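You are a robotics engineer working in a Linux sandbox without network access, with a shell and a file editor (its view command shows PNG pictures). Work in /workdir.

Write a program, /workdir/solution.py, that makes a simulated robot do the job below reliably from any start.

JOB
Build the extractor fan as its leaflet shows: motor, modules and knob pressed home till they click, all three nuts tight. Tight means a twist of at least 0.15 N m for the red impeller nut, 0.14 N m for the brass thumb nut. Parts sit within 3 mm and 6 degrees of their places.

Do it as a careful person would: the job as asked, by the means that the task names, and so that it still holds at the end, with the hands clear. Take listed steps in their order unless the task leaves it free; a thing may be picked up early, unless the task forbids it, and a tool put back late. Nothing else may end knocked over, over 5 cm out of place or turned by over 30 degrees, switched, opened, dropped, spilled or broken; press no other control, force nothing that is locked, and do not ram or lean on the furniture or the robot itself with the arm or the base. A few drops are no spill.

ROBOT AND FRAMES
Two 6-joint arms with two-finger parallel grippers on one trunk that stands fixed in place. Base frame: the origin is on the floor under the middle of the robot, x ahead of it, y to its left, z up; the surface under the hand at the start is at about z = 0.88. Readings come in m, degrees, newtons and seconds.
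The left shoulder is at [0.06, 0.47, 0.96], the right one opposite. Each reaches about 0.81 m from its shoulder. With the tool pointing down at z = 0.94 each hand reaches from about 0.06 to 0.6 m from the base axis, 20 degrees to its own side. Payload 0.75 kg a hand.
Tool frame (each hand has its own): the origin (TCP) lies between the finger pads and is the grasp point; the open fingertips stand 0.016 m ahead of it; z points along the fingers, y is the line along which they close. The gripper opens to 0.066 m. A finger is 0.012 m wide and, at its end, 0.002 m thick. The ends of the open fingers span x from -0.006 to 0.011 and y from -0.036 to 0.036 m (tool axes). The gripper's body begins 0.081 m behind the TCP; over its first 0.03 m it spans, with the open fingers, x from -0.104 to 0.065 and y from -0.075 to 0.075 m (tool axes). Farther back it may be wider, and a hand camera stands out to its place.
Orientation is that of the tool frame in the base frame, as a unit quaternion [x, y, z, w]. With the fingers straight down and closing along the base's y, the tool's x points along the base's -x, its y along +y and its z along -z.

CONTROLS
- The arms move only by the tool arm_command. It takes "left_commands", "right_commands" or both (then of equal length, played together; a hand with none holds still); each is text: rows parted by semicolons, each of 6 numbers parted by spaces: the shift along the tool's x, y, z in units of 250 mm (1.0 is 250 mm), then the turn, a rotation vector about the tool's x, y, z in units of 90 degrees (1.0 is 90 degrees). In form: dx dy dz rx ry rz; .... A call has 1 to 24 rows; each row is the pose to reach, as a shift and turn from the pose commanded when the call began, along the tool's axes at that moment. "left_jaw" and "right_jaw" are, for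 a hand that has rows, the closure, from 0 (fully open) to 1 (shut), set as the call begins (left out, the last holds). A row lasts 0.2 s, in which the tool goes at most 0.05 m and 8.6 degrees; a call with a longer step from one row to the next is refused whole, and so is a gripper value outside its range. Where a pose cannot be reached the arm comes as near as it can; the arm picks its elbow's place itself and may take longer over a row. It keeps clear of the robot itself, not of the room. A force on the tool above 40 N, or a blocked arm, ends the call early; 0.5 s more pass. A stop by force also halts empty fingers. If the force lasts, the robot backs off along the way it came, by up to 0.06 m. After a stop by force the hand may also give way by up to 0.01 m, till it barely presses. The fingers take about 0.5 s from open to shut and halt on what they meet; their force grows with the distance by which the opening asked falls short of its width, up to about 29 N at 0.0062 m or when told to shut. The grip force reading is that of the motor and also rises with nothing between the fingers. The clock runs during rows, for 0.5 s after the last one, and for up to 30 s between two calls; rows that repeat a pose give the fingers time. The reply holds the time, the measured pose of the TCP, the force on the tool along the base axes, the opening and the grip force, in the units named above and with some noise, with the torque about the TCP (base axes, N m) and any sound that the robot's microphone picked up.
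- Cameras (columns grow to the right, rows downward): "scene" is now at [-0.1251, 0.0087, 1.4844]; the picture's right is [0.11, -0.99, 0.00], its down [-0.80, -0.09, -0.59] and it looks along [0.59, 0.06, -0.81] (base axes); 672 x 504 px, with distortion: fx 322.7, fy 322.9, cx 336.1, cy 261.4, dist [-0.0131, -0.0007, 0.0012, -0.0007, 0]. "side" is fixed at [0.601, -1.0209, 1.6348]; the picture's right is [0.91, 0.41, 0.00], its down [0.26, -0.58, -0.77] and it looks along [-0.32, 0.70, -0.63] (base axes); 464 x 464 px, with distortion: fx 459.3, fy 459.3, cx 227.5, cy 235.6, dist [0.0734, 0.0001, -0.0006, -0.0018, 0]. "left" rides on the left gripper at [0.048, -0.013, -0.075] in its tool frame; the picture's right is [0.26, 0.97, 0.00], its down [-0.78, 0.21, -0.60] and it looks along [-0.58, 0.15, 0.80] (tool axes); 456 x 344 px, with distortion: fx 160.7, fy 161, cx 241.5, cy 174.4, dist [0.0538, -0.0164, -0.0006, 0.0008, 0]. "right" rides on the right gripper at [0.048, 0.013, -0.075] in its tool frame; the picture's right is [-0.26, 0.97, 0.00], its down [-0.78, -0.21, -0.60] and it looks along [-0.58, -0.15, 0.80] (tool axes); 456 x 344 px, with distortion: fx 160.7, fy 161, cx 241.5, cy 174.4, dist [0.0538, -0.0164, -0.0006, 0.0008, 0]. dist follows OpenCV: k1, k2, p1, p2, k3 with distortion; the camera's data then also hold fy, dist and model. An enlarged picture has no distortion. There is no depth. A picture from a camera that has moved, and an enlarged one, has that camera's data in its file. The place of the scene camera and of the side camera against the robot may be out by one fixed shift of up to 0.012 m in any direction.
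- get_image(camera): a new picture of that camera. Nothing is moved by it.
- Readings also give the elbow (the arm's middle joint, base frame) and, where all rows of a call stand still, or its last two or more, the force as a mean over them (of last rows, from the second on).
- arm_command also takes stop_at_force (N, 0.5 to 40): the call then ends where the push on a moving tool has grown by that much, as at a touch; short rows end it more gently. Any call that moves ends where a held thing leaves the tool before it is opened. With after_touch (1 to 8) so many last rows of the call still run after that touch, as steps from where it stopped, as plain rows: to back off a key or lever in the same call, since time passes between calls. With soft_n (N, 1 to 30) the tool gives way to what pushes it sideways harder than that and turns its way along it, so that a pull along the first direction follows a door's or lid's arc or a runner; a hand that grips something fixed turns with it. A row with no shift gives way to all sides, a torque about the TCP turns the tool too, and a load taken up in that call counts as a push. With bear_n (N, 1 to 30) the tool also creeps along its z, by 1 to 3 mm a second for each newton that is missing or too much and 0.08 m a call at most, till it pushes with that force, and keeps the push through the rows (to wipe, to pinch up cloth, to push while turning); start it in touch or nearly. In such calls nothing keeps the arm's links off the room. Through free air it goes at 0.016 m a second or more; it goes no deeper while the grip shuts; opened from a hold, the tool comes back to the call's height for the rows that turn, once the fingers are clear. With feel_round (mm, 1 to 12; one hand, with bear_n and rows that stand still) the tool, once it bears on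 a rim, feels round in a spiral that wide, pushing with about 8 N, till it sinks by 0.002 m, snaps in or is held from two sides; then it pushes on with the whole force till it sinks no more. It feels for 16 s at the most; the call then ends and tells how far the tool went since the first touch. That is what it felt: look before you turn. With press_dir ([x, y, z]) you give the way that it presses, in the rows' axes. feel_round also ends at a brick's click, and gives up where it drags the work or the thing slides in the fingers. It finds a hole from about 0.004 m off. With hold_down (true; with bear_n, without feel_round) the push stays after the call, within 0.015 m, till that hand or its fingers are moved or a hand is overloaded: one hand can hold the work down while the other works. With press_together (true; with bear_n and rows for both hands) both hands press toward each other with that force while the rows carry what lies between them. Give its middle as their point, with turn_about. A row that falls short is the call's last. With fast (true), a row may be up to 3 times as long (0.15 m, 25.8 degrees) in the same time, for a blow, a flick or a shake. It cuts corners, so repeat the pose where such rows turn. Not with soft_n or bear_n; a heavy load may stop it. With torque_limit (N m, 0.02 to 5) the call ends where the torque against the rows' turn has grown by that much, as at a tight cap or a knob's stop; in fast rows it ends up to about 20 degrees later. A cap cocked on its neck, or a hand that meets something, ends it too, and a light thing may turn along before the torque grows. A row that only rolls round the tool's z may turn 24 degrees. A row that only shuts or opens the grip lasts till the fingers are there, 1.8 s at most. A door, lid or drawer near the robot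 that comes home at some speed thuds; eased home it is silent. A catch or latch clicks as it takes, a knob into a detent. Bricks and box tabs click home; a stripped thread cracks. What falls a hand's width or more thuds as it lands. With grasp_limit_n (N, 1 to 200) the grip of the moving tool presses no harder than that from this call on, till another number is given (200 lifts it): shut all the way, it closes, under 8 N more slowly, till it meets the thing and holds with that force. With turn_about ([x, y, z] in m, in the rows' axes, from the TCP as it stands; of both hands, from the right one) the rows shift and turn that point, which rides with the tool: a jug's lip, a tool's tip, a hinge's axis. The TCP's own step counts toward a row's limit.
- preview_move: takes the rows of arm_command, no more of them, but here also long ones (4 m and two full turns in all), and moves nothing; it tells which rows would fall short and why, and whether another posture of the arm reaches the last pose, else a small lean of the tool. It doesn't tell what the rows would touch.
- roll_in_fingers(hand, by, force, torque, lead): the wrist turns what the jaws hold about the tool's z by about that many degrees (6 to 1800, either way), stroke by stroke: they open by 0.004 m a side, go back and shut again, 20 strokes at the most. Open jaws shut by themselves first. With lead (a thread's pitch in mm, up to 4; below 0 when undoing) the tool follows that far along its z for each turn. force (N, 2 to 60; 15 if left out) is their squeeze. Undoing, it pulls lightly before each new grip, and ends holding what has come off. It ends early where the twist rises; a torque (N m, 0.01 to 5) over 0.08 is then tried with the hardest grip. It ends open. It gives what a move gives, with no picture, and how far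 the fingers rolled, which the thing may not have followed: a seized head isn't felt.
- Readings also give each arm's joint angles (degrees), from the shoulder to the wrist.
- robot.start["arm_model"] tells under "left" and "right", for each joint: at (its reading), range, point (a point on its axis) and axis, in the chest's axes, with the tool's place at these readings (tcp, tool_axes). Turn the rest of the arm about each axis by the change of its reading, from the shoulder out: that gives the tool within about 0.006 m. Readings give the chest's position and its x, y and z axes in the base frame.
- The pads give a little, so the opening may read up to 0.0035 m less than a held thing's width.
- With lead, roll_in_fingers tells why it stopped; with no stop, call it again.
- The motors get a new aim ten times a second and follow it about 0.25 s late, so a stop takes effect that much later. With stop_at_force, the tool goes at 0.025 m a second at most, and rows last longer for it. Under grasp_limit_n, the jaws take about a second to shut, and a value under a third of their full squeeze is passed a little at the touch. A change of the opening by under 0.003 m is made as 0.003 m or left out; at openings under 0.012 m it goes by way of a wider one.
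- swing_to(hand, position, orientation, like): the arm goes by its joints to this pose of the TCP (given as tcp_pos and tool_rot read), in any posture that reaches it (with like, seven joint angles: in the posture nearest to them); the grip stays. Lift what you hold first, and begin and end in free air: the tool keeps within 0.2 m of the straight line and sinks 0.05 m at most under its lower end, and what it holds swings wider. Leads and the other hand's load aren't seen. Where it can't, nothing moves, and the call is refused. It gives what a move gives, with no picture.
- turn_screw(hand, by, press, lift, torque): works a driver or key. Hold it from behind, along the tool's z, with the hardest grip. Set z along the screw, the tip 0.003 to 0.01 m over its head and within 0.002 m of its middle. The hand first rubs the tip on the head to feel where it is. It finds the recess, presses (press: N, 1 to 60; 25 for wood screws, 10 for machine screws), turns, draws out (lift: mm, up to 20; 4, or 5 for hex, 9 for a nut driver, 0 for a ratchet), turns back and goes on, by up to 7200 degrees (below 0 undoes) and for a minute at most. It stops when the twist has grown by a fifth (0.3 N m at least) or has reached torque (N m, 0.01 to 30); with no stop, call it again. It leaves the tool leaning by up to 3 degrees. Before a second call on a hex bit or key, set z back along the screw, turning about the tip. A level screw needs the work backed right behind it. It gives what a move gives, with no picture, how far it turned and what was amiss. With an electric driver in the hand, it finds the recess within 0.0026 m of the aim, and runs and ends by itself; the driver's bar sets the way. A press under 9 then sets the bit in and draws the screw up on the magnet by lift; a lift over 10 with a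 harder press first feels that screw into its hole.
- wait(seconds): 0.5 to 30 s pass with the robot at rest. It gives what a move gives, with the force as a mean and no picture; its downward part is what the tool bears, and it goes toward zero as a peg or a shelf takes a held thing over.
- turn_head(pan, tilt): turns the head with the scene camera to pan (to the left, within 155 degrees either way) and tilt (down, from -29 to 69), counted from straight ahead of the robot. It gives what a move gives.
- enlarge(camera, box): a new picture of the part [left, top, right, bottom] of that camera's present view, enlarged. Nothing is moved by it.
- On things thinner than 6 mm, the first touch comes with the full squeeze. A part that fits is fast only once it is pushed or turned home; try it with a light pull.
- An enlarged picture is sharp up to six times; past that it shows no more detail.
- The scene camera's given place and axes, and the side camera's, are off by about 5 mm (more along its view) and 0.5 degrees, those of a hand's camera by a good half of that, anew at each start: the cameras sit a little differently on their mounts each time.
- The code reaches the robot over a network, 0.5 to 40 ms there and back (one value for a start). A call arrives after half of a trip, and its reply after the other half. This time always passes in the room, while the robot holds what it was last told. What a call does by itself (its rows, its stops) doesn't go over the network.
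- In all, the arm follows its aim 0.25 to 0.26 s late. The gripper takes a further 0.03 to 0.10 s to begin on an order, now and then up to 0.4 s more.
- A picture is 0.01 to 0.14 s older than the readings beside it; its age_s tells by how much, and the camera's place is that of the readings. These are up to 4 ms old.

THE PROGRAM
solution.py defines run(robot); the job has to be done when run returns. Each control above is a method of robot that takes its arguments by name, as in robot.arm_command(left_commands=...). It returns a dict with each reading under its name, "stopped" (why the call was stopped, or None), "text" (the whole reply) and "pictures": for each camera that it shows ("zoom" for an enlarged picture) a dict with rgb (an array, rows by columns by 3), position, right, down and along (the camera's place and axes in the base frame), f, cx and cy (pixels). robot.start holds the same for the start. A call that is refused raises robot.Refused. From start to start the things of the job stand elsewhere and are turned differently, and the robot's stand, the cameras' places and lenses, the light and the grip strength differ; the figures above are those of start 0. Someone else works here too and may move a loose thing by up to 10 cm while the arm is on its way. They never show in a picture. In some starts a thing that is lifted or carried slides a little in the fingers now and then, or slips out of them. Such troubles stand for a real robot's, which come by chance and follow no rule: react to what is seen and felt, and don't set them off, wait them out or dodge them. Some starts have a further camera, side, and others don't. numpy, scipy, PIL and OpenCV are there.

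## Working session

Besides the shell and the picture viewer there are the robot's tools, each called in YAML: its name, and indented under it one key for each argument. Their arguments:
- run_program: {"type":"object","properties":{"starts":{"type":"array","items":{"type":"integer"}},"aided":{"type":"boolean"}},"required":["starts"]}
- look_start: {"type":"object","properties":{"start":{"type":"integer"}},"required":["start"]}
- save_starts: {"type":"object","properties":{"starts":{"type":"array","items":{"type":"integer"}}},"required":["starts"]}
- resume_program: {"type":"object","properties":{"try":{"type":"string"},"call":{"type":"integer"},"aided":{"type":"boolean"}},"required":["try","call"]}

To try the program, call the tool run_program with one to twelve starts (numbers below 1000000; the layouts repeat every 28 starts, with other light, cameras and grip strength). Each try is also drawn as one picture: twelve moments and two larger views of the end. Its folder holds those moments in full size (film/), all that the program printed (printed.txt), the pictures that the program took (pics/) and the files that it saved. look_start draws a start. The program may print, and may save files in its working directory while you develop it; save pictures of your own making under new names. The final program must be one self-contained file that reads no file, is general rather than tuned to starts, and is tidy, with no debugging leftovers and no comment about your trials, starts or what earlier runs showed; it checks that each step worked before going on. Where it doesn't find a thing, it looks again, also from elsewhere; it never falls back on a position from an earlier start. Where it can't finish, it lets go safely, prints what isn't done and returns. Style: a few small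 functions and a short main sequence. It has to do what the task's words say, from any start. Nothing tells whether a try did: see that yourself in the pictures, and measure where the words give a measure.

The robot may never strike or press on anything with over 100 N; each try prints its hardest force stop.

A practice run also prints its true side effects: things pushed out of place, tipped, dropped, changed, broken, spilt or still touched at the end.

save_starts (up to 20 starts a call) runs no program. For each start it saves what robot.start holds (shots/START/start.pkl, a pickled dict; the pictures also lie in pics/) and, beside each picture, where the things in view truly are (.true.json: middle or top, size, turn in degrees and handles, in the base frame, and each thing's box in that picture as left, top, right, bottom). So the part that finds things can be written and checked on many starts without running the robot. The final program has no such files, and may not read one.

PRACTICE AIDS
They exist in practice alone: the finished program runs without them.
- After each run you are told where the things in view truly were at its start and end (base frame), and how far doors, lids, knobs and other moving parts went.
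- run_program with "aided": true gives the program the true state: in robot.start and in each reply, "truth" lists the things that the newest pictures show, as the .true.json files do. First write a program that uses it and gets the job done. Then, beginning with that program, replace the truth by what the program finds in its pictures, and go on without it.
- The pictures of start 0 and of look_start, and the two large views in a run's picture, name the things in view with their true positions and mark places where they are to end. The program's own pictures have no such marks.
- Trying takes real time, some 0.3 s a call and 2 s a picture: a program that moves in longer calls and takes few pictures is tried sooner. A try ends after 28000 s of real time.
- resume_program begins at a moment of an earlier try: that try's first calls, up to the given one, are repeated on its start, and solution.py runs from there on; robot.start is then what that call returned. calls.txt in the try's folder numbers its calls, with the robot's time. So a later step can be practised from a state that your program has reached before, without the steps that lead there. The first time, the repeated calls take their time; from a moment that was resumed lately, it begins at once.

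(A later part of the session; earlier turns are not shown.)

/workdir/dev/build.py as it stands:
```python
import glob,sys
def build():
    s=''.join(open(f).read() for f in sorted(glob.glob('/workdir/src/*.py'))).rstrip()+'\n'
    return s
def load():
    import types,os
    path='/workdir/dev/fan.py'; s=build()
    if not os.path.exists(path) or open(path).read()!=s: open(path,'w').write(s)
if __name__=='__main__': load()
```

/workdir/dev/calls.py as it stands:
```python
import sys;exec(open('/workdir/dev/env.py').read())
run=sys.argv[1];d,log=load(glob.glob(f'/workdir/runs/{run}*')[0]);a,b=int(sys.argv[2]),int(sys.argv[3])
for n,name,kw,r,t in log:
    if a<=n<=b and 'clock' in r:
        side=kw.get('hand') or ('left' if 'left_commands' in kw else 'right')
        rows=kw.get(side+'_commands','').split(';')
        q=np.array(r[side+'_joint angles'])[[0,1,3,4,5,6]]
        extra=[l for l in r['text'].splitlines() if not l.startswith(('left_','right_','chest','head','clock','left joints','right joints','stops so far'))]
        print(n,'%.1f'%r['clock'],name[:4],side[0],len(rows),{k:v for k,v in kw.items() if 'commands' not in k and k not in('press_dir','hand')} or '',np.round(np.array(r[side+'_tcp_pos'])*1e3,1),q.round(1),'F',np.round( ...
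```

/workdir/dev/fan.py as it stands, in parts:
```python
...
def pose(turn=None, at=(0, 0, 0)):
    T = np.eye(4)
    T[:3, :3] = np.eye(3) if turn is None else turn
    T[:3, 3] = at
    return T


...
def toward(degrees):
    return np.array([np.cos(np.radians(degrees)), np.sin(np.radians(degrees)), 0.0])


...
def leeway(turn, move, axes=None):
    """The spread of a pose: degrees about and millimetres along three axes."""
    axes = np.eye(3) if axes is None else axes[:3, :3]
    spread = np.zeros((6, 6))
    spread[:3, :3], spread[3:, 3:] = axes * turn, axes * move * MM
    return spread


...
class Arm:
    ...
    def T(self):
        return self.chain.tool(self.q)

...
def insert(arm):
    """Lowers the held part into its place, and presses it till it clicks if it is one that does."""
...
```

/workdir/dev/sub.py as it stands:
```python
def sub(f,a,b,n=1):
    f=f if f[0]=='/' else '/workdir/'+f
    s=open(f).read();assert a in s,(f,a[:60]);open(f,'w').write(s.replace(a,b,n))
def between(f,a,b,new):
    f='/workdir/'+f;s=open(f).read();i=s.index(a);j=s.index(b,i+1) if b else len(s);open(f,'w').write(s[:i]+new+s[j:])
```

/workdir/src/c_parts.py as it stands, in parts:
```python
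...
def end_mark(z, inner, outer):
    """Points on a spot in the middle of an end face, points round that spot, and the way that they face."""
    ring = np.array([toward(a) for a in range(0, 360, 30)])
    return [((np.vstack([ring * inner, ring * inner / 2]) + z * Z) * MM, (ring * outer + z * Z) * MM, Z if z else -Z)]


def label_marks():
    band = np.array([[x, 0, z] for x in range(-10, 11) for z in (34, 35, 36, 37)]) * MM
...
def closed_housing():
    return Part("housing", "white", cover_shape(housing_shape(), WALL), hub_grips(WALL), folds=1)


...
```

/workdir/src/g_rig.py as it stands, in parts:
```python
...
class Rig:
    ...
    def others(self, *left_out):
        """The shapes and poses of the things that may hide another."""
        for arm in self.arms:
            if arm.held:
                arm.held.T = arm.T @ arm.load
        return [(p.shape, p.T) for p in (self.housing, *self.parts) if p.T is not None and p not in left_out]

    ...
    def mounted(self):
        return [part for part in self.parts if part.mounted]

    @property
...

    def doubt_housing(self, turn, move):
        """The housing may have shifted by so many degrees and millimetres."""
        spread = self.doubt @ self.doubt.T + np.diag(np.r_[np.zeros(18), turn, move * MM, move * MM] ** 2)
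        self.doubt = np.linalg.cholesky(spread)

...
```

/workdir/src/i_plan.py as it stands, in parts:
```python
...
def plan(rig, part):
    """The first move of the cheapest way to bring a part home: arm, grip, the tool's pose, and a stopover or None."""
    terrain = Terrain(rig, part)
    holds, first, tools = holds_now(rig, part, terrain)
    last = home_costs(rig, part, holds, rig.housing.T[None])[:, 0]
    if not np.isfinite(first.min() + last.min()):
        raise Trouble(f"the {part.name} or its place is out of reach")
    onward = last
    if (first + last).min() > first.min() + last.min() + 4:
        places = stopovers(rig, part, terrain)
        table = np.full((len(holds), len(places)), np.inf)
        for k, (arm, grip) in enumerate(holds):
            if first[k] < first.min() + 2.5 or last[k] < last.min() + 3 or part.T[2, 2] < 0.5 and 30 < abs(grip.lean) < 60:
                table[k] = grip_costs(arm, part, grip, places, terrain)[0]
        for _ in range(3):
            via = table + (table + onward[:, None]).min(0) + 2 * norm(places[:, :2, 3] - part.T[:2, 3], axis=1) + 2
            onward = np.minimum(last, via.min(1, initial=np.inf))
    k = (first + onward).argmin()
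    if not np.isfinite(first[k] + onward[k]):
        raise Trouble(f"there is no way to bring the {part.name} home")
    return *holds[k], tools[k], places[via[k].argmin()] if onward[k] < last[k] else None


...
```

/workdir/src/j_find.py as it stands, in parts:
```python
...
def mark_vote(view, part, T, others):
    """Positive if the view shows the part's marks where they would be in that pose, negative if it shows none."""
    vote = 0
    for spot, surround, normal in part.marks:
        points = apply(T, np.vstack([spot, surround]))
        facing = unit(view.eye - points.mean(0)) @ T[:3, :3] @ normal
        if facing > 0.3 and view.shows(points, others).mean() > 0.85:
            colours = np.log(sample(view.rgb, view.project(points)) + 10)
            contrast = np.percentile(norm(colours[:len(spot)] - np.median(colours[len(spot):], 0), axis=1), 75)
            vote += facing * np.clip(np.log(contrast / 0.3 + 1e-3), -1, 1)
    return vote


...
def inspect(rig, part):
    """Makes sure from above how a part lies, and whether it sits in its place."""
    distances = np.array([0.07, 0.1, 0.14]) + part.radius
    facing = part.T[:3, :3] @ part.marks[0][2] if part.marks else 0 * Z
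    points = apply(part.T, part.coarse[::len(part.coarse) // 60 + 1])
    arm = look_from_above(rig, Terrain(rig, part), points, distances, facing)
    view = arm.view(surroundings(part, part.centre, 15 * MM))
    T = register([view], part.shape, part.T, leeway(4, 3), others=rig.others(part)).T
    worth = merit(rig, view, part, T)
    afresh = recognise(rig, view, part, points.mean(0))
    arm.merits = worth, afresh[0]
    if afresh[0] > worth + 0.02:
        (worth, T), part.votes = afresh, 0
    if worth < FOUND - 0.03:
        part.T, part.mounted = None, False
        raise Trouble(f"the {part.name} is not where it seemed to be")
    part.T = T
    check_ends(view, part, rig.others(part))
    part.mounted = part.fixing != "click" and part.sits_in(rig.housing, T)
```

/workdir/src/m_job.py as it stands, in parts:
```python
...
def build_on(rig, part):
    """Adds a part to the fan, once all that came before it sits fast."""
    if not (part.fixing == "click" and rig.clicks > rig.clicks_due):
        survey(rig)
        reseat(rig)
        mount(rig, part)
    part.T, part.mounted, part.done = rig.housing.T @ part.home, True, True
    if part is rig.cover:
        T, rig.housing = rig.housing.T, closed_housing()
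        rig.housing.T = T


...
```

View /tmp/m.png

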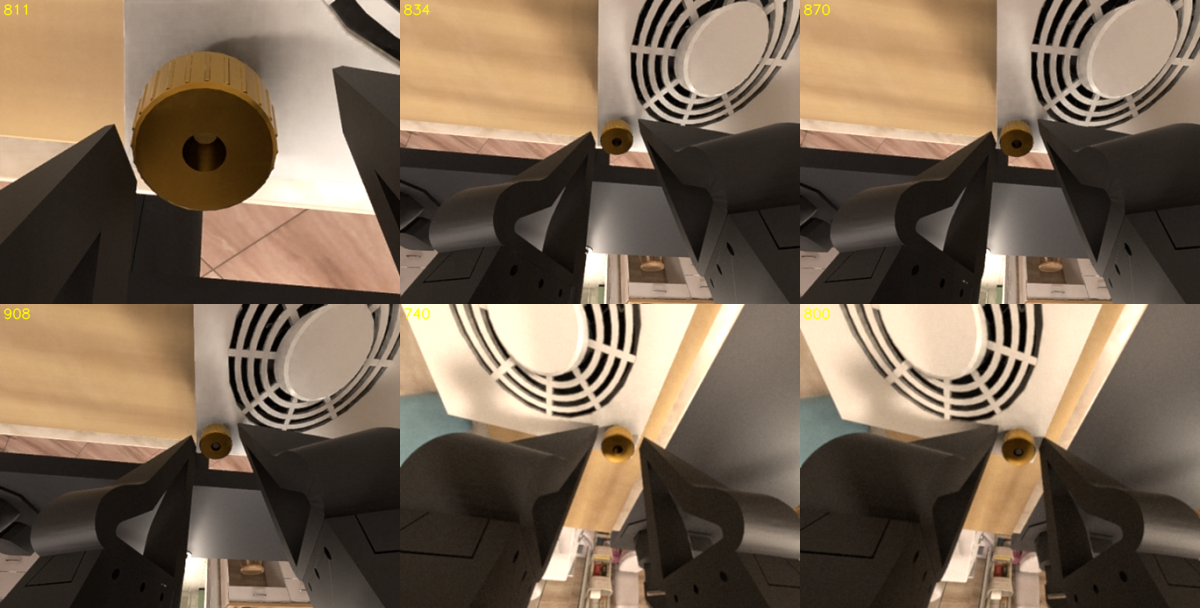

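```bash
cd /workdir && python - <<'E'
import sys;sys.path.insert(0,'dev')
from sub import *
sub('src/g_rig.py','''        return [part for part in self.parts if part.mounted]
''','''        return [part for part in self.parts if part.mounted and part.T is not None]
''')
sub('src/g_rig.py','''    def doubt_housing(''','''    def close_housing(self):
        """From now on the cover, and all that is under it, counts as the housing."""
        for part in self.mounted:
            part.T = None
        T, self.housing = self.housing.T, closed_housing()
        self.housing.T = T

    def doubt_housing(''')
sub('src/m_job.py','''        T, rig.housing = rig.housing.T, closed_housing()
        rig.housing.T = T
''','''        rig.close_housing()
''')
sub('src/c_parts.py','''    """Points on a spot in the middle of an end face, points round that spot, and the way that they face."""
    ring = np.array([toward(a) for a in range(0, 360, 30)])
    return [((np.vstack([ring * inner, ring * inner / 2]) + z * Z) * MM, (ring * outer + z * Z) * MM, Z if z else -Z)]
''','''    """Points on a spot in the middle of an end face, points round that spot, and the way that they face.

    A spot on the underside is a hole."""
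    ring = np.array([toward(a) for a in range(0, 360, 30)])
    return [((np.vstack([ring * inner, ring * inner / 2]) + z * Z) * MM, (ring * outer + z * Z) * MM, Z if z else -Z)]
''')
sub('src/j_find.py','''            contrast = np.percentile(norm(colours[:len(spot)] - np.median(colours[len(spot):], 0), axis=1), 75)
''','''            lighter = colours[:len(spot)] - np.median(colours[len(spot):], 0)
            contrast = np.percentile(norm(np.minimum(lighter, 0) if normal[2] < 0 else lighter, axis=1), 75)
''')
sub('src/j_find.py','part.T, leeway(4, 3), others=rig.others(part)).T','part.T, leeway(4, np.array([3, 3, 0.7])), others=rig.others(part)).T')
E
python dev/calls.py 038_start9 276 286 2>&1 | cut -c1-250 | head -30; grep -v settle runs/038_start9/log.txt | awk '/#216/{f=1} /#385/{f=0} f' | grep -E "regrip|place_seen|TROUBLE|>|slide" | cut -c1-170
```

```text
277 304.1 arm_ r 2  [ 428.  -110.   969.7] [  44.9   34.5   56.4   -1.3   90.3 -149.9] F [-13. -13.  -4.] M [ 0.15 -0.33  0.03] g34.2 
278 305.3 arm_ r 3  [ 428.6 -110.   971.2] [  44.9   34.2   56.5   -1.4   90.1 -149.9] F [19. 19.  4.] M [-0.13  0.29 -0.03] g34.2 
279 306.4 arm_ r 3  [ 428.1 -111.   970.8] [  44.8   34.3   56.4   -1.3   90.4 -149.9] F [-15. -14.  -5.] M [ 0.12 -0.29 -0.02] g34.2 
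280 308.5 arm_ r 6 {'grasp_limit_n': 20, 'right_jaw': 1.0} [ 427.8 -111.2  970.1] [  44.8   34.4   56.4   -1.2   90.6 -149.9] F [-5. -4.  2.] M [-0.3   0.13 -0.03] g23.2 
281 310.2 arm_ r 3  [ 428.  -111.1  969.4] [  44.8   34.6   56.2   -1.3   90.7 -149.9] F [-14. -14.   2.] M [ 0.3  -0.36  0.01] g23.2 
282 315.9 arm_ r 14 {'torque_limit': 0.09} [ 429.5 -111.9  967.4] [ 44.6  34.7  56.3  -1.3  90.5 149.1] F [ 4.  3. 11.] M [ 0.08 -0.21  0.07] g23.1 ['heard: pop']
283 316.8 arm_ r 2  [ 429.3 -112.1  967.4] [ 44.6  34.7  56.3  -1.3  90.5 149.4] F [-8. -8. -0.] M [ 0.37 -0.21  0.  ] g23.1 
284 318.0 arm_ l 3 {'left_jaw': 0.0} [ 158.4  377.5 1174.8] [ 38.8 -44.  103.4   3.1 108.5   1.4] F [ 1. -3. -6.] M [-0.12 -0.29  0.05] g65.9 
285 319.7 arm_ r 3 {'right_jaw': 0.543939393939394} [ 429.5 -112.3  967.4] [ 44.6  34.7  56.3  -1.4  90.5 149.4] F [-6. -6. -4.] M [ 0.26 -0.09  0.03] g30.1 ['heard: snap']
286 324.9 arm_ r 23  [ 154.  -398.9 1168.8] [ 38.7 -44.5 104.3  -1.  112.6  -1.3] F [-0.  4. -9.] M [ 0.15 -0.32 -0.09] g30.1 
#228 235 plan_slide red nut: right lean 0 [60.  -0.5  0. ] mm [0. 0. 0.] deg
#239 252 slide [-3.6 -1.9  0. ] mm [0.  0.  1.5] deg
#251 266 place_seen 0.77 [ 1.6 -0.2 23. ] mm [-0.6 -0.8  0. ] deg
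#254 267 place_seen 0.77 [-0.2  0.8 19.5] mm [-0.2 -0.5  0. ] deg
#265 288 regrip h 7.1 sc 0.65 gap 23.2 clicks 1 red n[ 428 -109  960] y-50 t0 housi[ 429 -136  934] y-88 t0
#280 308 regrip h 5.8 sc 0.69 gap 23.2 clicks 1 red n[ 428 -109  959] y10 t0 housi[ 429 -136  934] y-89 t0
#282   > ['heard: pop']
#283 317 TROUBLE screw something popped out while the red nut was turned 0.69
#285   > ['heard: snap']
#309 347 regrip h 5.1 sc 0.69 gap 23.2 clicks 1 red n[ 428 -109  958] y70 t0 housi[ 429 -136  934] y-89 t0
#322 367 regrip h 3.9 sc 0.66 gap 23.2 clicks 1 red n[ 428 -109  957] y131 t0 housi[ 429 -136  934] y-89 t0
#336 387 regrip h 2.7 sc 0.67 gap 23.2 clicks 1 red n[ 428 -109  956] y-169 t0 housi[ 429 -136  934] y-89 t0
#347 406 regrip h 1.9 sc 0.70 gap 23.2 clicks 1 red n[ 428 -109  955] y-109 t0 housi[ 429 -136  934] y-89 t0
#357 425 regrip h 0.9 sc 0.65 gap 23.2 clicks 1 red n[ 428 -110  954] y-48 t0 housi[ 429 -136  934] y-89 t0
#360   > ['stopped in row 13 (right hand): the torque grew by the amount asked; the commanded pose is now the measured on']
#369 447 regrip h -0.0 sc 0.69 gap 22.7 clicks 1 red n[ 428 -111  953] y55 t0 housi[ 429 -137  934] y-88 t0
```

```bash
cd /workdir && cat dev/simplan.py; time python dev/simplan.py 30 2>&1 | tail -30 | cut -c1-200
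```

```text
import sys;exec(open('/workdir/dev/mosaic.py').read())
for s in map(int,sys.argv[1:]):
    rig=ref_rig(s);out=[];t0=time.time();tm=0
    for p in rig.parts:
        if p.T is None: out.append(p.name[:4]+'?');continue
        txt=p.name[:4]+('_' if p.T[2,2]<.5 else '')+':'
        try:
            r=plan_aside(rig,p)
            if r: txt+='{%s}'%r[0].name[:5];r[0].T=r[-1]
            for k in range(3):
                t=time.time();r=plan_slide(rig,p);tm=max(tm,time.time()-t)
                if not r: break
                D=r[2]@inv(rig.housing.T);txt+='[%s%d %s %d]'%(r[0].side[0],r[1].lean,mm((r[2]-rig.housing.T)[:2,3]).astype(int),rotvec(D)[2].round());rig.move_housing(r[2])
            for k in range(5):
                t=time.time();arm,g,tool,stop=plan(rig,p);tm=max(tm,time.time()-t)
                txt+='%s%d '%(arm.side[0],g.lean)
                if stop is None: break
                p.T=stop
            T=rig.housing.T@p.home;txt+='%.2f'%norm((T[:3,3]-arm.chain.shoulder)[:2])
        except Trouble as e:
            holds,first,_=holds_now(rig,p,Terrain(rig,p));txt+='FAIL %s first %.1f kin %d d %s'%(str(e)[-5:],first.min(),sum(np.isfinite(posture_costs(a,p.unspun(p.T)@p.spins@g.T)).sum() for a,g in holds),[round(float(norm((p.centre-a.chain.shoulder)[:2])),2) for a in rig.arms])
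        p.mounted=True;p.T=rig.housing.T@p.home;out.append(txt)
        if p.name=='cover': T=rig.housing.T;rig.housing=closed_housing();rig.housing.T=T
    print(s,'%.0fs max %.0f'%(time.time()-t0,tm),' | '.join(out),flush=True)
30 17s max 3 duct:r12 0.62 | moto_:l54 l0 0.54 | impe:r-24 0.62 | red :r-40 l0 0.54 | humi_:r54 l-12 0.57 | capa_:l-78 l34 l-24 0.63 | time:l-24 0.61 | cove:l-12 0.56 | bras:[l-12 [ 0 60] 40]FAIL  hom
real	0m17.268s
user	0m16.325s
sys	0m1.146s
```

```bash
cd /workdir && python - <<'E'
import sys;sys.path.insert(0,'dev')
from sub import *
sub('src/i_plan.py','or part.T[2, 2] < 0.5 and 30 < abs(grip.lean) < 60:','or 30 < abs(grip.lean) < (60 if part.T[2, 2] < 0.5 else 36):')
sub('dev/simplan.py',"T=rig.housing.T;rig.housing=closed_housing();rig.housing.T=T","rig.close_housing()")
E
cat dev/two.sh; python dev/build.py; bash dev/two.sh dev/simplan.py "28 30 32 34 37 39" "29 31 33 36 38 40 41" 2>&1 | cut -c1-420
```

```text
# two.sh script "A" "B"
cd /workdir; export OMP_NUM_THREADS=1; python -c "exec(open('/workdir/dev/env.py').read())"; (python $1 $2 > /tmp/a.txt 2>&1 & python $1 $3 > /tmp/b.txt 2>&1; wait); cat /tmp/a.txt /tmp/b.txt
28 16s max 4 duct:r-12 0.58 | moto:r-12 0.58 | impe:r-24 0.58 | red :[r-24 [  0 -80] 0]r0 0.51 | humi_:l54 r-12 0.48 | capa_:r46 r0 0.42 | time:l-34 0.65 | cove:l-24 0.60 | bras:r0 0.46 | bras:l0 0.51 | knob:r0 0.44
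30 19s max 3 duct:r12 0.62 | moto_:l54 l0 0.54 | impe:r-24 0.62 | red :r-40 l0 0.54 | humi_:r54 l-12 0.57 | capa_:l-78 l34 l-24 0.63 | time:l-24 0.61 | cove:l-12 0.56 | bras:[l-12 [ 0 60] 40]r12 l-24 l0 0.50 | bras:[l-12 [   0 -100] -20]r0 0.51 | knob:r-34 0.64
32 24s max 8 duct:r0 0.55 | moto:r0 0.55 | impe:r-12 0.55 | red :[r-12 [ 30 -80] 0]r24 r0 0.52 | humi_:{cover}FAIL  home first 9.3 kin 8 d [0.63, 0.78] | capa_:l-40 r-12 0.58 | time:l-34 r-24 0.59 | cove:l-12 r-12 0.54 | bras:[r-12 [  30 -140] 60]r0 0.51 | bras:r0 0.49 | knob:[r-12 [-15  60] 0]r24 0.55
34 34s max 9 duct:r-12 0.60 | moto_:r-34 r12 0.60 | impe:r-24 0.60 | red :[r-24 [  30 -120] 20]r0 0.52 | humi_:l-90 l-40 r0 0.54 | capa_:{timer}l90 r40 r0 0.46 | time:l-12 r-12 0.50 | cove:l0 r-12 0.51 | bras:[r-12 [-15 -20] -20]r0 0.49 | bras:r0 0.50 | knob:r12 0.45
37 26s max 8 duct:r0 0.56 | moto_:r46 r0 0.56 | impe:r12 0.56 | red :[r-24 [  0 -60] 0]r0 0.52 | humi_:r34 r-12 0.50 | capa_:l90 l-40 r0 0.43 | time:l-24 r0 0.46 | cove:l0 r12 0.50 | bras:r0 0.49 | bras:r0 0.52 | knob:r0 0.46
39 26s max 6 duct:r-24 0.63 | moto_:[r-24 [   0 -120] 0]r34 r0 0.55 | impe:r-12 0.55 | red :[r-24 [-15 -20] -20]r12 r0 0.53 | humi_:l54 r-12 0.49 | capa_:l78 l-40 r0 0.43 | time:l-34 r0 0.46 | cove:l-12 r12 0.51 | bras:[r-12 [ 0 60] 0]r0 0.51 | bras:[r-12 [-15 -80] 20]r0 0.49 | knob_:r34 0.45
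29 28s max 10 duct:r0 0.42 | moto_:r34 r0 0.42 | impe:r0 0.42 | red :r24 r0 0.42 | humi_:r54 r-12 0.40 | capa_:r90 r40 r0 0.33 | time:r0 0.35 | cove:l0 r0 0.40 | bras:r0 0.39 | bras:r24 r0 0.43 | knob:r0 0.35
31 23s max 4 duct:r0 0.57 | moto_:r90 r-34 r-12 0.57 | impe:r-12 0.57 | red :[r0 [-45 -60] 0]r24 r0 0.49 | humi_:{timer}l70 l40 r-12 0.46 | capa_:r34 r0 0.40 | time:l0 r-12 0.42 | cove:l24 0.62 | bras:r0 0.45 | bras:r0 0.51 | knob:r0 0.42
33 15s max 4 duct:r-12 0.58 | moto_:r-54 l0 0.50 | impe:r-24 0.58 | red :l-24 l0 0.50 | humi_:l54 l-12 0.59 | capa_:r34 r0 0.49 | time:l-12 0.58 | cove:l0 0.53 | bras:r0 0.53 | bras:[l-12 [ -45 -100] 0]r0 0.50 | knob:r12 0.40
36 31s max 7 duct:r-12 0.60 | moto_:r70 r40 r12 0.60 | impe:r-24 0.60 | red :[r-24 [  15 -140] -20]r0 0.52 | humi_:l78 l34 r-24 0.61 | capa_:{cover}l-128 r54 r-12 0.56 | time:l-24 r-24 0.59 | cove:l12 r-12 0.54 | bras:[r-12 [-45 -40] -60]r0 0.52 | bras:r0 0.46 | knob:r-12 0.47
38 18s max 4 duct:r-12 0.58 | moto_:r46 l0 0.50 | impe:r-24 0.58 | red :[r0 [  0 -60] 0]r0 0.53 | humi_:l54 r-12 0.49 | capa_:l90 l-40 r0 0.44 | time:l-34 0.63 | cove:l-12 0.58 | bras:r0 0.48 | bras:[r-12 [15  0] 40]r0 0.50 | knob:r-12 0.50
40 20s max 4 duct:r-12 0.58 | moto_:r46 l0 0.50 | impe:r-24 0.58 | red :[r0 [  15 -100] 0]r0 0.51 | humi_:l90 r46 r-12 0.47 | capa_:l34 r0 0.41 | time:l0 r0 0.44 | cove:l-24 0.62 | bras:r0 0.46 | bras:r0 0.52 | knob:r0 0.44
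41 19s max 4 duct:r-12 0.58 | moto_:r-54 l0 0.50 | impe:r-24 0.58 | red :[r0 [  0 -80] 0]r0 0.51 | humi_:l90 l-40 r-12 0.48 | capa_:l-54 r-12 0.42 | time:l0 r-12 0.44 | cove:l-24 0.60 | bras:r0 0.46 | bras:r0 0.53 | knob:r12 0.44
```

run_program:
  starts: [0,2,3,4,6,7,8,10]
  aided: true

```text
start 0: the program ran to its end; ended at 1086 s after 847 calls; force stops 0; side effects: none; picture: runs/039_start0/film.png
truly, at the start (base frame, m): fan housing middle [0.332, 0.02, 0.934], turned -90.0 degrees; grey duct ring middle [0.377, -0.155, 0.913], turned -90.0 degrees; black impeller middle [0.384, -0.284, 0.903], turned -90.0 degrees; fan cover middle [0.388, 0.356, 0.922], turned -144.0 degrees; fan motor middle [0.27, -0.125, 0.92], turned -90.0 degrees; red impeller nut middle [0.227, -0.271, 0.897], turned 6.0 degrees; blue timer module middle [0.387, 0.155, 0.931], turned -90.0 degrees; green humidity module middle [0.223, 0.236, 0.898], turned 152.0 degrees; yellow capacitor middle [0.425, 0.004, 0.899], turned 10.0 degrees; brass thumb nut middle [0.268, -0.197, 0.895], turned -107.0 degrees; brass thumb nut middle [0.224, -0.036, 0.895], turned 62.0 degrees; blue timer knob middle [0.303, -0.245, 0.896], turned -35.0 degrees; fan parts board middle [0.332, 0.01, 0.884], turned -90.0 degrees; tooth mug middle [0.494, 0.165, 0.928], turned 0.0 degrees; toothbrush middle [0.471, -0.035, 0.888], turned -92.0 degrees; toothbrush middle [0.504, -0.025, 0.888], turned -88.0 degrees
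truly, at the end (base frame, m): fan housing middle [0.326, -0.049, 0.934], turned -52.0 degrees; grey duct ring middle [0.31, -0.029, 0.917], turned 8.0 degrees; black impeller middle [0.309, -0.029, 0.931], turned 32.0 degrees; fan cover middle [0.327, -0.049, 0.948], turned -52.0 degrees; fan motor middle [0.31, -0.028, 0.924], turned -46.0 degrees; red impeller nut middle [0.31, -0.028, 0.953], turned 24.0 degrees; blue timer module middle [0.361, -0.098, 0.935], turned -53.0 degrees; green humidity module middle [0.387, -0.062, 0.915], turned -53.0 degrees; yellow capacitor middle [0.328, -0.122, 0.914], turned -173.0 degrees; brass thumb nut middle [0.241, -0.021, 0.974], turned -134.0 degrees; brass thumb nut middle [0.412, -0.078, 0.974], turned 19.0 degrees; blue timer knob middle [0.361, -0.099, 0.976], turned -42.0 degrees; fan leaflet middle [0.334, -0.605, 1.013], turned -90.0 degrees; spectacles middle [0.479, -0.345, 0.901], turned -90.0 degrees
truly, parts that move: ultraviolet steriliser start button slides from 0 (shut) to 3 (open) mm: -0 at the start, -0 to -0 on the way, -0 at the end; ultrasonic cleaner start button slides from 0 (shut) to 3 (open) mm: -0 at the start, -0 to -0 on the way, -0 at the end; counter top left drawer slides from 0 (shut) to 391 (open) mm: 0 at the start, 0 to 0 on the way, 0 at the end; sensor soap dispenser power button slides from 0 (shut) to 3 (open) mm: -0 at the start, -0 to -0 on the way, -0 at the end
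The fan is built.

start 2: the program ran to its end; ended at 415 s after 359 calls; force stops 8, the hardest at 42 N; side effects: none; picture: runs/039_start2/film.png
truly, at the start (base frame, m): fan housing middle [0.421, 0.045, 0.934], turned -13.0 degrees; grey duct ring middle [0.477, -0.155, 0.913], turned -90.0 degrees; black impeller middle [0.451, -0.276, 0.903], turned 85.0 degrees; fan cover middle [0.483, 0.349, 0.921], turned 12.0 degrees; fan motor middle [0.352, -0.101, 0.911], turned -1.0 degrees; red impeller nut middle [0.362, -0.219, 0.897], turned 86.0 degrees; blue timer module middle [0.487, 0.155, 0.931], turned -90.0 degrees; green humidity module middle [0.518, -0.07, 0.898], turned -38.0 degrees; yellow capacitor middle [0.336, 0.318, 0.899], turned 84.0 degrees; brass thumb nut middle [0.33, -0.336, 0.895], turned -83.0 degrees; blue timer knob middle [0.369, -0.284, 0.896], turned -3.0 degrees; fan parts board middle [0.432, 0.01, 0.884], turned -90.0 degrees; tooth mug middle [0.594, 0.165, 0.928], turned 0.0 degrees; toothbrush middle [0.571, -0.035, 0.888], turned -92.0 degrees; toothbrush middle [0.604, -0.025, 0.888], turned -88.0 degrees; dental retainer middle [0.595, -0.197, 0.885], turned 2.0 degrees
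truly, at the end (base frame, m): fan housing middle [0.42, 0.045, 0.934], turned -13.0 degrees; grey duct ring middle [0.394, 0.05, 0.917], turned -12.0 degrees; black impeller middle [0.393, 0.05, 0.931], turned 55.0 degrees; fan cover middle [0.483, 0.35, 0.921], turned 12.0 degrees; fan motor middle [0.394, 0.051, 0.924], turned 92.0 degrees; red impeller nut middle [0.394, 0.051, 0.959], turned -160.0 degrees; blue timer module middle [0.487, 0.155, 0.931], turned -90.0 degrees; green humidity module middle [0.518, -0.07, 0.898], turned -38.0 degrees; yellow capacitor middle [0.336, 0.318, 0.899], turned 84.0 degrees; brass thumb nut middle [0.33, -0.336, 0.895], turned -83.0 degrees; brass thumb nut middle [0.562, -0.21, 0.89], turned -158.0 degrees; blue timer knob middle [0.369, -0.284, 0.896], turned -3.0 degrees; fan leaflet middle [0.422, -0.61, 1.013], turned -91.0 degrees
truly, parts that move: ultraviolet steriliser start button slides from 0 (shut) to 3 (open) mm: -0 at the start, -0 to -0 on the way, -0 at the end; counter top left drawer slides from 0 (shut) to 391 (open) mm: 0 at the start, 0 to 0 on the way, 0 at the end; ultrasonic cleaner start button slides from 0 (shut) to 3 (open) mm: -0 at the start, -0 to -0 on the way, -0 at the end; electric toothbrush button slides from 0 (shut) to 3 (open) mm: -0 at the start, -0 to -0 on the way, -0 at the end
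Not done: red nut, humidity module, capacitor, timer module, cover, brass nut, brass nut, knob

start 3: the program ran to its end; ended at 1252 s after 960 calls; force stops 1, the hardest at 51 N; side effects: none; picture: runs/039_start3/film.png
truly, at the start (base frame, m): fan housing middle [0.382, -0.03, 0.934], turned -90.0 degrees; grey duct ring middle [0.371, -0.202, 0.913], turned 113.0 degrees; black impeller middle [0.434, -0.334, 0.903], turned -90.0 degrees; fan cover middle [0.418, 0.337, 0.919], turned 150.0 degrees; fan motor middle [0.291, -0.397, 0.911], turned 64.0 degrees; red impeller nut middle [0.398, -0.41, 0.897], turned -148.0 degrees; blue timer module middle [0.437, 0.105, 0.931], turned -90.0 degrees; green humidity module middle [0.478, 0.108, 0.898], turned 63.0 degrees; yellow capacitor middle [0.29, 0.151, 0.899], turned 36.0 degrees; brass thumb nut middle [0.365, -0.333, 0.895], turned 166.0 degrees; brass thumb nut middle [0.523, -0.284, 0.886], turned -136.0 degrees; blue timer knob middle [0.263, -0.259, 0.887], turned 51.0 degrees; fan parts board middle [0.382, -0.04, 0.884], turned -90.0 degrees; toothbrush middle [0.521, -0.085, 0.888], turned -92.0 degrees; tooth mug middle [0.544, 0.115, 0.928], turned 0.0 degrees; toothbrush middle [0.554, -0.075, 0.888], turned -88.0 degrees
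truly, at the end (base frame, m): fan housing middle [0.353, -0.091, 0.934], turned -94.0 degrees; grey duct ring middle [0.354, -0.065, 0.917], turned -174.0 degrees; black impeller middle [0.354, -0.063, 0.931], turned -90.0 degrees; fan cover middle [0.353, -0.092, 0.948], turned -94.0 degrees; fan motor middle [0.354, -0.064, 0.924], turned 164.0 degrees; red impeller nut middle [0.354, -0.064, 0.953], turned -118.0 degrees; blue timer module middle [0.347, -0.151, 0.936], turned 86.0 degrees; green humidity module middle [0.389, -0.141, 0.915], turned -94.0 degrees; yellow capacitor middle [0.306, -0.146, 0.914], turned 176.0 degrees; brass thumb nut middle [0.397, -0.169, 0.974], turned 175.0 degrees; brass thumb nut middle [0.308, -0.013, 0.974], turned -139.0 degrees; blue timer knob middle [0.347, -0.152, 0.977], turned 73.0 degrees; fan leaflet middle [0.384, -0.655, 1.013], turned -90.0 degrees
truly, parts that move: ultraviolet steriliser start button slides from 0 (shut) to 3 (open) mm: -0 at the start, -0 to -0 on the way, -0 at the end; ultrasonic cleaner start button slides from 0 (shut) to 3 (open) mm: -0 at the start, -0 to -0 on the way, -0 at the end; ultrasonic cleaner lid turns from 0 (shut) to 98 (open) degrees: -0 at the start, -0 to -0 on the way, -0 at the end; sensor soap dispenser power button slides from 0 (shut) to 3 (open) mm: -0 at the start, -0 to -0 on the way, -0 at the end; counter top left drawer slides from 0 (shut) to 391 (open) mm: 0 at the start, 0 to 0 on the way, 0 at the end; washing machine start button slides from 0 (shut) to 3 (open) mm: -0 at the start, -0 to -0 on the way, -0 at the end
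The fan is built.

start 4: the program ran to its end; ended at 1252 s after 940 calls; force stops 0; side effects: none; picture: runs/039_start4/film.png
truly, at the start (base frame, m): fan housing middle [0.455, -0.057, 0.934], turned 13.0 degrees; grey duct ring middle [0.527, -0.255, 0.913], turned -90.0 degrees; black impeller middle [0.534, -0.384, 0.903], turned -90.0 degrees; fan cover middle [0.482, 0.19, 0.922], turned -90.0 degrees; fan motor middle [0.42, -0.225, 0.92], turned -90.0 degrees; red impeller nut middle [0.411, -0.454, 0.897], turned -27.0 degrees; blue timer module middle [0.537, 0.055, 0.931], turned -90.0 degrees; green humidity module middle [0.579, 0.109, 0.898], turned 53.0 degrees; yellow capacitor middle [0.584, 0.201, 0.899], turned 141.0 degrees; brass thumb nut middle [0.361, -0.391, 0.886], turned -23.0 degrees; brass thumb nut middle [0.365, -0.176, 0.892], turned 76.0 degrees; blue timer knob middle [0.498, -0.452, 0.896], turned 151.0 degrees; fan parts board middle [0.482, -0.09, 0.884], turned -90.0 degrees; toothbrush middle [0.621, -0.135, 0.888], turned -92.0 degrees; tooth mug middle [0.644, 0.065, 0.928], turned 0.0 degrees; toothbrush middle [0.654, -0.125, 0.888], turned -88.0 degrees
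truly, at the end (base frame, m): fan housing middle [0.466, -0.216, 0.934], turned 72.0 degrees; grey duct ring middle [0.457, -0.241, 0.917], turned -1.0 degrees; black impeller middle [0.456, -0.241, 0.931], turned -12.0 degrees; fan cover middle [0.466, -0.216, 0.948], turned 72.0 degrees; fan motor middle [0.458, -0.242, 0.924], turned -134.0 degrees; red impeller nut middle [0.458, -0.242, 0.953], turned 72.0 degrees; blue timer module middle [0.487, -0.16, 0.936], turned -109.0 degrees; green humidity module middle [0.444, -0.158, 0.915], turned 72.0 degrees; yellow capacitor middle [0.525, -0.174, 0.914], turned -154.0 degrees; brass thumb nut middle [0.443, -0.129, 0.974], turned -1.0 degrees; brass thumb nut middle [0.49, -0.303, 0.974], turned 170.0 degrees; blue timer knob middle [0.487, -0.16, 0.977], turned -18.0 degrees
truly, parts that move: ultraviolet steriliser start button slides from 0 (shut) to 3 (open) mm: -0 at the start, -0 to -0 on the way, -0 at the end; ultrasonic cleaner start button slides from 0 (shut) to 3 (open) mm: -0 at the start, -0 to -0 on the way, -0 at the end; sensor soap dispenser power button slides from 0 (shut) to 3 (open) mm: -0 at the start, -0 to -0 on the way, -0 at the end; electric toothbrush button slides from 0 (shut) to 3 (open) mm: -0 at the start, -0 to -0 on the way, -0 at the end; washing machine start button slides from 0 (shut) to 3 (open) mm: -0 at the start, -0 to -0 on the way, -0 at the end; counter top left drawer slides from 0 (shut) to 391 (open) mm: 0 at the start, 0 to 0 on the way, 0 at the end
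The fan is built.

start 6: the program ran to its end; ended at 1154 s after 911 calls; force stops 0; side effects: none; picture: runs/039_start6/film.png
truly, at the start (base frame, m): fan housing middle [0.432, -0.03, 0.934], turned -90.0 degrees; grey duct ring middle [0.477, -0.205, 0.913], turned -90.0 degrees; black impeller middle [0.484, -0.334, 0.903], turned -90.0 degrees; fan cover middle [0.444, 0.297, 0.922], turned -110.0 degrees; fan motor middle [0.318, -0.177, 0.911], turned 131.0 degrees; red impeller nut middle [0.373, -0.255, 0.897], turned 24.0 degrees; blue timer module middle [0.487, 0.105, 0.931], turned -90.0 degrees; green humidity module middle [0.438, 0.129, 0.898], turned 57.0 degrees; yellow capacitor middle [0.532, 0.068, 0.899], turned 11.0 degrees; brass thumb nut middle [0.393, -0.325, 0.895], turned 99.0 degrees; brass thumb nut middle [0.328, -0.087, 0.895], turned 162.0 degrees; blue timer knob middle [0.312, -0.313, 0.887], turned -21.0 degrees; fan parts board middle [0.432, -0.04, 0.884], turned -90.0 degrees; tooth mug middle [0.594, 0.115, 0.928], turned 0.0 degrees; toothbrush middle [0.571, -0.085, 0.888], turned -92.0 degrees; toothbrush middle [0.604, -0.075, 0.888], turned -88.0 degrees
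truly, at the end (base frame, m): fan housing middle [0.442, -0.145, 0.934], turned -93.0 degrees; grey duct ring middle [0.444, -0.119, 0.917], turned -48.0 degrees; black impeller middle [0.443, -0.117, 0.931], turned -25.0 degrees; fan cover middle [0.442, -0.144, 0.948], turned -93.0 degrees; fan motor middle [0.444, -0.118, 0.924], turned 51.0 degrees; red impeller nut middle [0.444, -0.118, 0.953], turned 61.0 degrees; blue timer module middle [0.436, -0.205, 0.935], turned 87.0 degrees; green humidity module middle [0.479, -0.194, 0.915], turned 87.0 degrees; yellow capacitor middle [0.396, -0.201, 0.914], turned 145.0 degrees; brass thumb nut middle [0.397, -0.067, 0.974], turned -49.0 degrees; brass thumb nut middle [0.488, -0.223, 0.974], turned 169.0 degrees; blue timer knob middle [0.436, -0.205, 0.977], turned 12.0 degrees; fan leaflet middle [0.417, -0.67, 1.013], turned -90.0 degrees
truly, parts that move: ultraviolet steriliser start button slides from 0 (shut) to 3 (open) mm: -0 at the start, -0 to -0 on the way, -0 at the end; ultrasonic cleaner start button slides from 0 (shut) to 3 (open) mm: -0 at the start, -0 to -0 on the way, -0 at the end; counter top left drawer slides from 0 (shut) to 391 (open) mm: 0 at the start, 0 to 0 on the way, 0 at the end; electric toothbrush button slides from 0 (shut) to 3 (open) mm: -0 at the start, -0 to -0 on the way, -0 at the end; sensor soap dispenser power button slides from 0 (shut) to 3 (open) mm: -0 at the start, -0 to -0 on the way, -0 at the end; washing machine start button slides from 0 (shut) to 3 (open) mm: -0 at the start, -0 to -0 on the way, -0 at the end
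The fan is built.

start 7: the program ran to its end; ended at 1170 s after 897 calls; force stops 0; side effects: none; picture: runs/039_start7/film.png
truly, at the start (base frame, m): fan housing middle [0.348, 0.015, 0.934], turned -10.0 degrees; grey duct ring middle [0.377, -0.155, 0.913], turned -90.0 degrees; black impeller middle [0.384, -0.284, 0.903], turned -90.0 degrees; fan cover middle [0.361, 0.293, 0.922], turned 99.0 degrees; fan motor middle [0.228, 0.203, 0.911], turned 176.0 degrees; red impeller nut middle [0.288, -0.156, 0.897], turned 167.0 degrees; blue timer module middle [0.387, 0.155, 0.931], turned -90.0 degrees; green humidity module middle [0.25, 0.266, 0.898], turned 128.0 degrees; yellow capacitor middle [0.49, 0.1, 0.89], turned -168.0 degrees; brass thumb nut middle [0.302, -0.253, 0.895], turned -18.0 degrees; brass thumb nut middle [0.214, -0.312, 0.891], turned 110.0 degrees; blue timer knob middle [0.472, -0.165, 0.887], turned -34.0 degrees; fan parts board middle [0.332, 0.01, 0.884], turned -90.0 degrees; toothbrush middle [0.471, -0.035, 0.888], turned -92.0 degrees; tooth mug middle [0.494, 0.165, 0.928], turned 0.0 degrees; toothbrush middle [0.504, -0.025, 0.888], turned -88.0 degrees
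truly, at the end (base frame, m): fan housing middle [0.32, -0.122, 0.934], turned -17.0 degrees; grey duct ring middle [0.294, -0.114, 0.917], turned 11.0 degrees; black impeller middle [0.295, -0.113, 0.931], turned -97.0 degrees; fan cover middle [0.32, -0.122, 0.948], turned -18.0 degrees; fan motor middle [0.295, -0.114, 0.924], turned -164.0 degrees; red impeller nut middle [0.295, -0.114, 0.953], turned 118.0 degrees; blue timer module middle [0.377, -0.142, 0.935], turned -17.0 degrees; green humidity module middle [0.377, -0.098, 0.915], turned 162.0 degrees; yellow capacitor middle [0.363, -0.18, 0.914], turned -153.0 degrees; brass thumb nut middle [0.407, -0.097, 0.974], turned -56.0 degrees; brass thumb nut middle [0.234, -0.147, 0.974], turned -20.0 degrees; blue timer knob middle [0.377, -0.142, 0.976], turned -35.0 degrees; fan leaflet middle [0.316, -0.632, 1.013], turned -91.0 degrees; spectacles middle [0.479, -0.345, 0.901], turned -90.0 degrees; ultrasonic cleaner start button middle [0.536, -0.39, 0.927], slid to -0.0 (shut 0.0, open 0.003)
truly, parts that move: ultraviolet steriliser start button slides from 0 (shut) to 3 (open) mm: -0 at the start, -0 to -0 on the way, -0 at the end; ultrasonic cleaner start button slides from 0 (shut) to 3 (open) mm: -0 at the start, -0 to -0 on the way, -0 at the end; counter top left drawer slides from 0 (shut) to 391 (open) mm: 0 at the start, 0 to 0 on the way, 0 at the end; sensor soap dispenser power button slides from 0 (shut) to 3 (open) mm: -0 at the start, -0 to -0 on the way, -0 at the end; electric toothbrush button slides from 0 (shut) to 3 (open) mm: -0 at the start, -0 to -0 on the way, -0 at the end
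The fan is built.

start 8: the program ran to its end; ended at 1244 s after 924 calls; force stops 0; side effects: none; picture: runs/039_start8/film.png
truly, at the start (base frame, m): fan housing middle [0.49, -0.017, 0.934], turned 13.0 degrees; grey duct ring middle [0.527, -0.205, 0.913], turned -90.0 degrees; black impeller middle [0.534, -0.334, 0.903], turned -90.0 degrees; fan cover middle [0.519, 0.307, 0.922], turned -100.0 degrees; fan motor middle [0.619, -0.273, 0.902], turned 88.0 degrees; red impeller nut middle [0.384, -0.135, 0.897], turned 120.0 degrees; blue timer module middle [0.537, 0.105, 0.931], turned -90.0 degrees; green humidity module middle [0.366, 0.236, 0.896], turned -61.0 degrees; yellow capacitor middle [0.6, 0.184, 0.896], turned 35.0 degrees; brass thumb nut middle [0.387, -0.296, 0.895], turned -105.0 degrees; brass thumb nut middle [0.365, -0.252, 0.892], turned -21.0 degrees; blue timer knob middle [0.392, -0.411, 0.896], turned 104.0 degrees; fan parts board middle [0.482, -0.04, 0.884], turned -90.0 degrees; toothbrush middle [0.621, -0.085, 0.888], turned -92.0 degrees; tooth mug middle [0.644, 0.115, 0.928], turned 0.0 degrees; toothbrush middle [0.654, -0.075, 0.888], turned -88.0 degrees
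truly, at the end (base frame, m): fan housing middle [0.484, -0.245, 0.934], turned -75.0 degrees; grey duct ring middle [0.476, -0.219, 0.917], turned -138.0 degrees; black impeller middle [0.477, -0.218, 0.931], turned -109.0 degrees; fan cover middle [0.484, -0.245, 0.948], turned -76.0 degrees; fan motor middle [0.477, -0.219, 0.924], turned 130.0 degrees; red impeller nut middle [0.477, -0.219, 0.953], turned 58.0 degrees; blue timer module middle [0.496, -0.304, 0.935], turned 104.0 degrees; green humidity module middle [0.534, -0.281, 0.915], turned -75.0 degrees; yellow capacitor middle [0.457, -0.312, 0.914], turned 50.0 degrees; brass thumb nut middle [0.551, -0.305, 0.974], turned -119.0 degrees; brass thumb nut middle [0.416, -0.185, 0.974], turned 23.0 degrees; blue timer knob middle [0.495, -0.304, 0.977], turned -122.0 degrees
truly, parts that move: ultraviolet steriliser start button slides from 0 (shut) to 3 (open) mm: -0 at the start, -0 to -0 on the way, -0 at the end; ultrasonic cleaner start button slides from 0 (shut) to 3 (open) mm: -0 at the start, -0 to -0 on the way, -0 at the end; counter top left drawer slides from 0 (shut) to 391 (open) mm: 0 at the start, 0 to 0 on the way, 0 at the end; sensor soap dispenser power button slides from 0 (shut) to 3 (open) mm: -0 at the start, -0 to -0 on the way, -0 at the end; electric toothbrush button slides from 0 (shut) to 3 (open) mm: -0 at the start, -0 to -0 on the way, -0 at the end
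The fan is built.

start 10: the program ran to its end; ended at 1164 s after 913 calls; force stops 1, the hardest at 40 N; side effects: none; picture: runs/039_start10/film.png
truly, at the start (base frame, m): fan housing middle [0.332, 0.02, 0.934], turned -90.0 degrees; grey duct ring middle [0.377, -0.155, 0.913], turned -90.0 degrees; black impeller middle [0.384, -0.284, 0.903], turned -90.0 degrees; fan cover middle [0.332, 0.29, 0.922], turned -90.0 degrees; fan motor middle [0.224, -0.146, 0.911], turned 178.0 degrees; red impeller nut middle [0.461, -0.194, 0.892], turned -17.0 degrees; blue timer module middle [0.387, 0.155, 0.931], turned -90.0 degrees; green humidity module middle [0.431, -0.028, 0.898], turned 161.0 degrees; yellow capacitor middle [0.427, 0.291, 0.899], turned -78.0 degrees; brass thumb nut middle [0.27, -0.306, 0.895], turned 89.0 degrees; brass thumb nut middle [0.291, -0.182, 0.895], turned 11.0 degrees; blue timer knob middle [0.211, -0.044, 0.887], turned -179.0 degrees; fan parts board middle [0.332, 0.01, 0.884], turned -90.0 degrees; toothbrush middle [0.471, -0.035, 0.888], turned -92.0 degrees; tooth mug middle [0.494, 0.165, 0.928], turned 0.0 degrees; dental retainer middle [0.489, -0.2, 0.885], turned 0.0 degrees
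truly, at the end (base frame, m): fan housing middle [0.332, 0.011, 0.934], turned -93.0 degrees; grey duct ring middle [0.333, 0.039, 0.917], turned -34.0 degrees; black impeller middle [0.333, 0.039, 0.931], turned -14.0 degrees; fan cover middle [0.332, 0.012, 0.948], turned -93.0 degrees; fan motor middle [0.334, 0.038, 0.924], turned -140.0 degrees; red impeller nut middle [0.334, 0.038, 0.953], turned -133.0 degrees; blue timer module middle [0.326, -0.049, 0.935], turned -93.0 degrees; green humidity module middle [0.37, -0.038, 0.915], turned 87.0 degrees; yellow capacitor middle [0.286, -0.044, 0.914], turned 137.0 degrees; brass thumb nut middle [0.378, -0.066, 0.974], turned 51.0 degrees; brass thumb nut middle [0.287, 0.089, 0.974], turned -135.0 degrees; blue timer knob middle [0.326, -0.049, 0.976], turned 177.0 degrees; fan leaflet middle [0.32, -0.608, 1.013], turned -90.0 degrees; spectacles middle [0.479, -0.345, 0.901], turned -90.0 degrees; ultrasonic cleaner start button middle [0.536, -0.39, 0.927], slid to -0.0 (shut 0.0, open 0.003)
truly, parts that move: ultraviolet steriliser start button slides from 0 (shut) to 3 (open) mm: -0 at the start, -0 to -0 on the way, -0 at the end; ultrasonic cleaner start button slides from 0 (shut) to 3 (open) mm: -0 at the start, -0 to -0 on the way, -0 at the end; counter top left drawer slides from 0 (shut) to 391 (open) mm: 0 at the start, 0 to 0 on the way, 0 at the end; sensor soap dispenser power button slides from 0 (shut) to 3 (open) mm: -0 at the start, -0 to -0 on the way, -0 at the end; electric toothbrush button slides from 0 (shut) to 3 (open) mm: -0 at the start, -0 to -0 on the way, -0 at the end; washing machine start button slides from 0 (shut) to 3 (open) mm: -0 at the start, -0 to -0 on the way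, -0 at the end
The fan is built.
```

```bash
cd /workdir; cp -r src data/src_039; cat > dev/tro.sh <<'E'
# tro.sh RUN : troubles and odd events of each start
for d in /workdir/runs/$1_*; do echo "== ${d##*_} $(grep DONE $d/log.txt | tail -1 | cut -c1-60)"; grep -E "TROUBLE|  >|Traceback|has_moved" $d/log.txt | grep -v "torque grew" | grep -v "\['heard: snap'\]" | sed 's/; the commanded pose.*//' | cut -c1-130; done
E
bash dev/tro.sh 039; grep -h tighten runs/039*/log.txt | cut -d' ' -f4- | cut -c1-150
```

```text
== start0 #846 1083 build_on DONE knob real 2468 cpu 103
#278   > ['heard: pop']
#279 318 TROUBLE screw something popped out while the red nut was turned 0.72
#485 589 has_moved knob
== start10 #912 1159 build_on DONE knob real 2308 cpu 92
#420   > ['heard: snap', 'stopped in row 5 (left hand): the force on the tool passed its limit at 40 N (the readings are from afte
#576 706 TROUBLE regrip the brass nut is not on its thread 0.21
== start2 #218 249 build_on DONE impeller real 454 cpu 44
#88   > ['stopped in row 4 (right hand): the force on the tool passed its limit at 40 N (the readings are from after the']
#101   > ['stopped in row 4 (right hand): the force on the tool passed its limit at 40 N (the readings are from after the']
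#267   > ['heard: pop']
#285 333 TROUBLE screw something popped out while the red nut was turned 0.70
#308   > ['stopped in row 6 (left hand): the force on the tool passed its limit at 40 N (the readings are from after the ']
#309   > ['stopped in row 5 (left hand): the force on the tool passed its limit at 40 N (the readings are from after the ']
#310 361 TROUBLE reseat something has popped out and does not click in again 0.69
#332   > ['stopped in row 6 (left hand): the force on the tool passed its limit at 40 N (the readings are from after the ']
#333   > ['stopped in row 5 (left hand): the force on the tool passed its limit at 42 N (the readings are from after the ']
#334 386 TROUBLE reseat something has popped out and does not click in again 0.71
#354   > ['stopped in row 5 (left hand): the force on the tool passed its limit at 40 N (the readings are from after the ']
#355   > ['stopped in row 5 (left hand): the force on the tool passed its limit at 40 N (the readings are from after the ']
#356 409 TROUBLE reseat something has popped out and does not click in again 0.67
== start3 #959 1250 build_on DONE knob real 2459 cpu 113
#159 178 TROUBLE look_at the motor is not where it was 0.12
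#164 184 has_moved motor
#818   > ['stopped in row 16 (right hand): the held thing left the tool
#943   > ['stopped in row 1 (right hand): the force on the tool passed its limit at 51 N (the readings are from after the']
== start4 #939 1248 build_on DONE knob real 2455 cpu 115
#243   > ['heard: pop']
#244 278 TROUBLE screw something popped out while the red nut was turned 0.65
#389 478 TROUBLE look_at the humidity module lies the other way round 0.51
#464 578 has_moved capacitor
== start6 #910 1151 build_on DONE knob real 2313 cpu 119
#125 124 TROUBLE enter there is no room to put the motor down 0.64
#274 293 TROUBLE look_at_housing the housing is not where it was 0.81
== start7 #896 1168 build_on DONE knob real 2397 cpu 115
#286   > ['heard: pop']
#287 332 TROUBLE screw something popped out while the red nut was turned 0.66
#381 462 TROUBLE look_at the humidity module is not where it was 0.18
#386 468 has_moved humidity module
== start8 #923 1241 build_on DONE knob real 2520 cpu 118
#261 303 TROUBLE look_at_housing the housing is not where it was 0.76
#312   > ['heard: pop']
#313 370 TROUBLE screw something popped out while the red nut was turned 0.72
True [0.19 0.27 0.26 0.42]
True [0.08 0.21 0.42 0.37 0.14 0.27]
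True [0.34 0.33 0.19 0.28]
True [0.19 0.27 0.32 0.36]
True [0.09 0.34 0.36 0.29]
True [0.32 0.13 0.09 0.14 0.22 0.22 0.29 0.29]
True [0.21 0.05 0.28 0.37 0.41]
True [0.32 0.31 0.12 0.31]
True [0.09 0.35 0.2  0.32 0.29]
True [0.39 0.28 0.27]
True [0.09 0.25 0.34 0.44]
True [0.25 0.31 0.33]
True [0.11 0.25 0.26 0.34]
True [0.2  0.13 0.21 0.19 0.29 0.26 0.27]
True [0.3  0.22 0.14 0.21 0.27 0.37]
True [0.08 0.23 0.43]
True [0.34 0.38 0.23]
True [0.28 0.37 0.24]
True [0.23 0.15 0.25 0.33]
True [0.27 0.27 0.23]
True [0.3  0.28 0.15 0.26]
```

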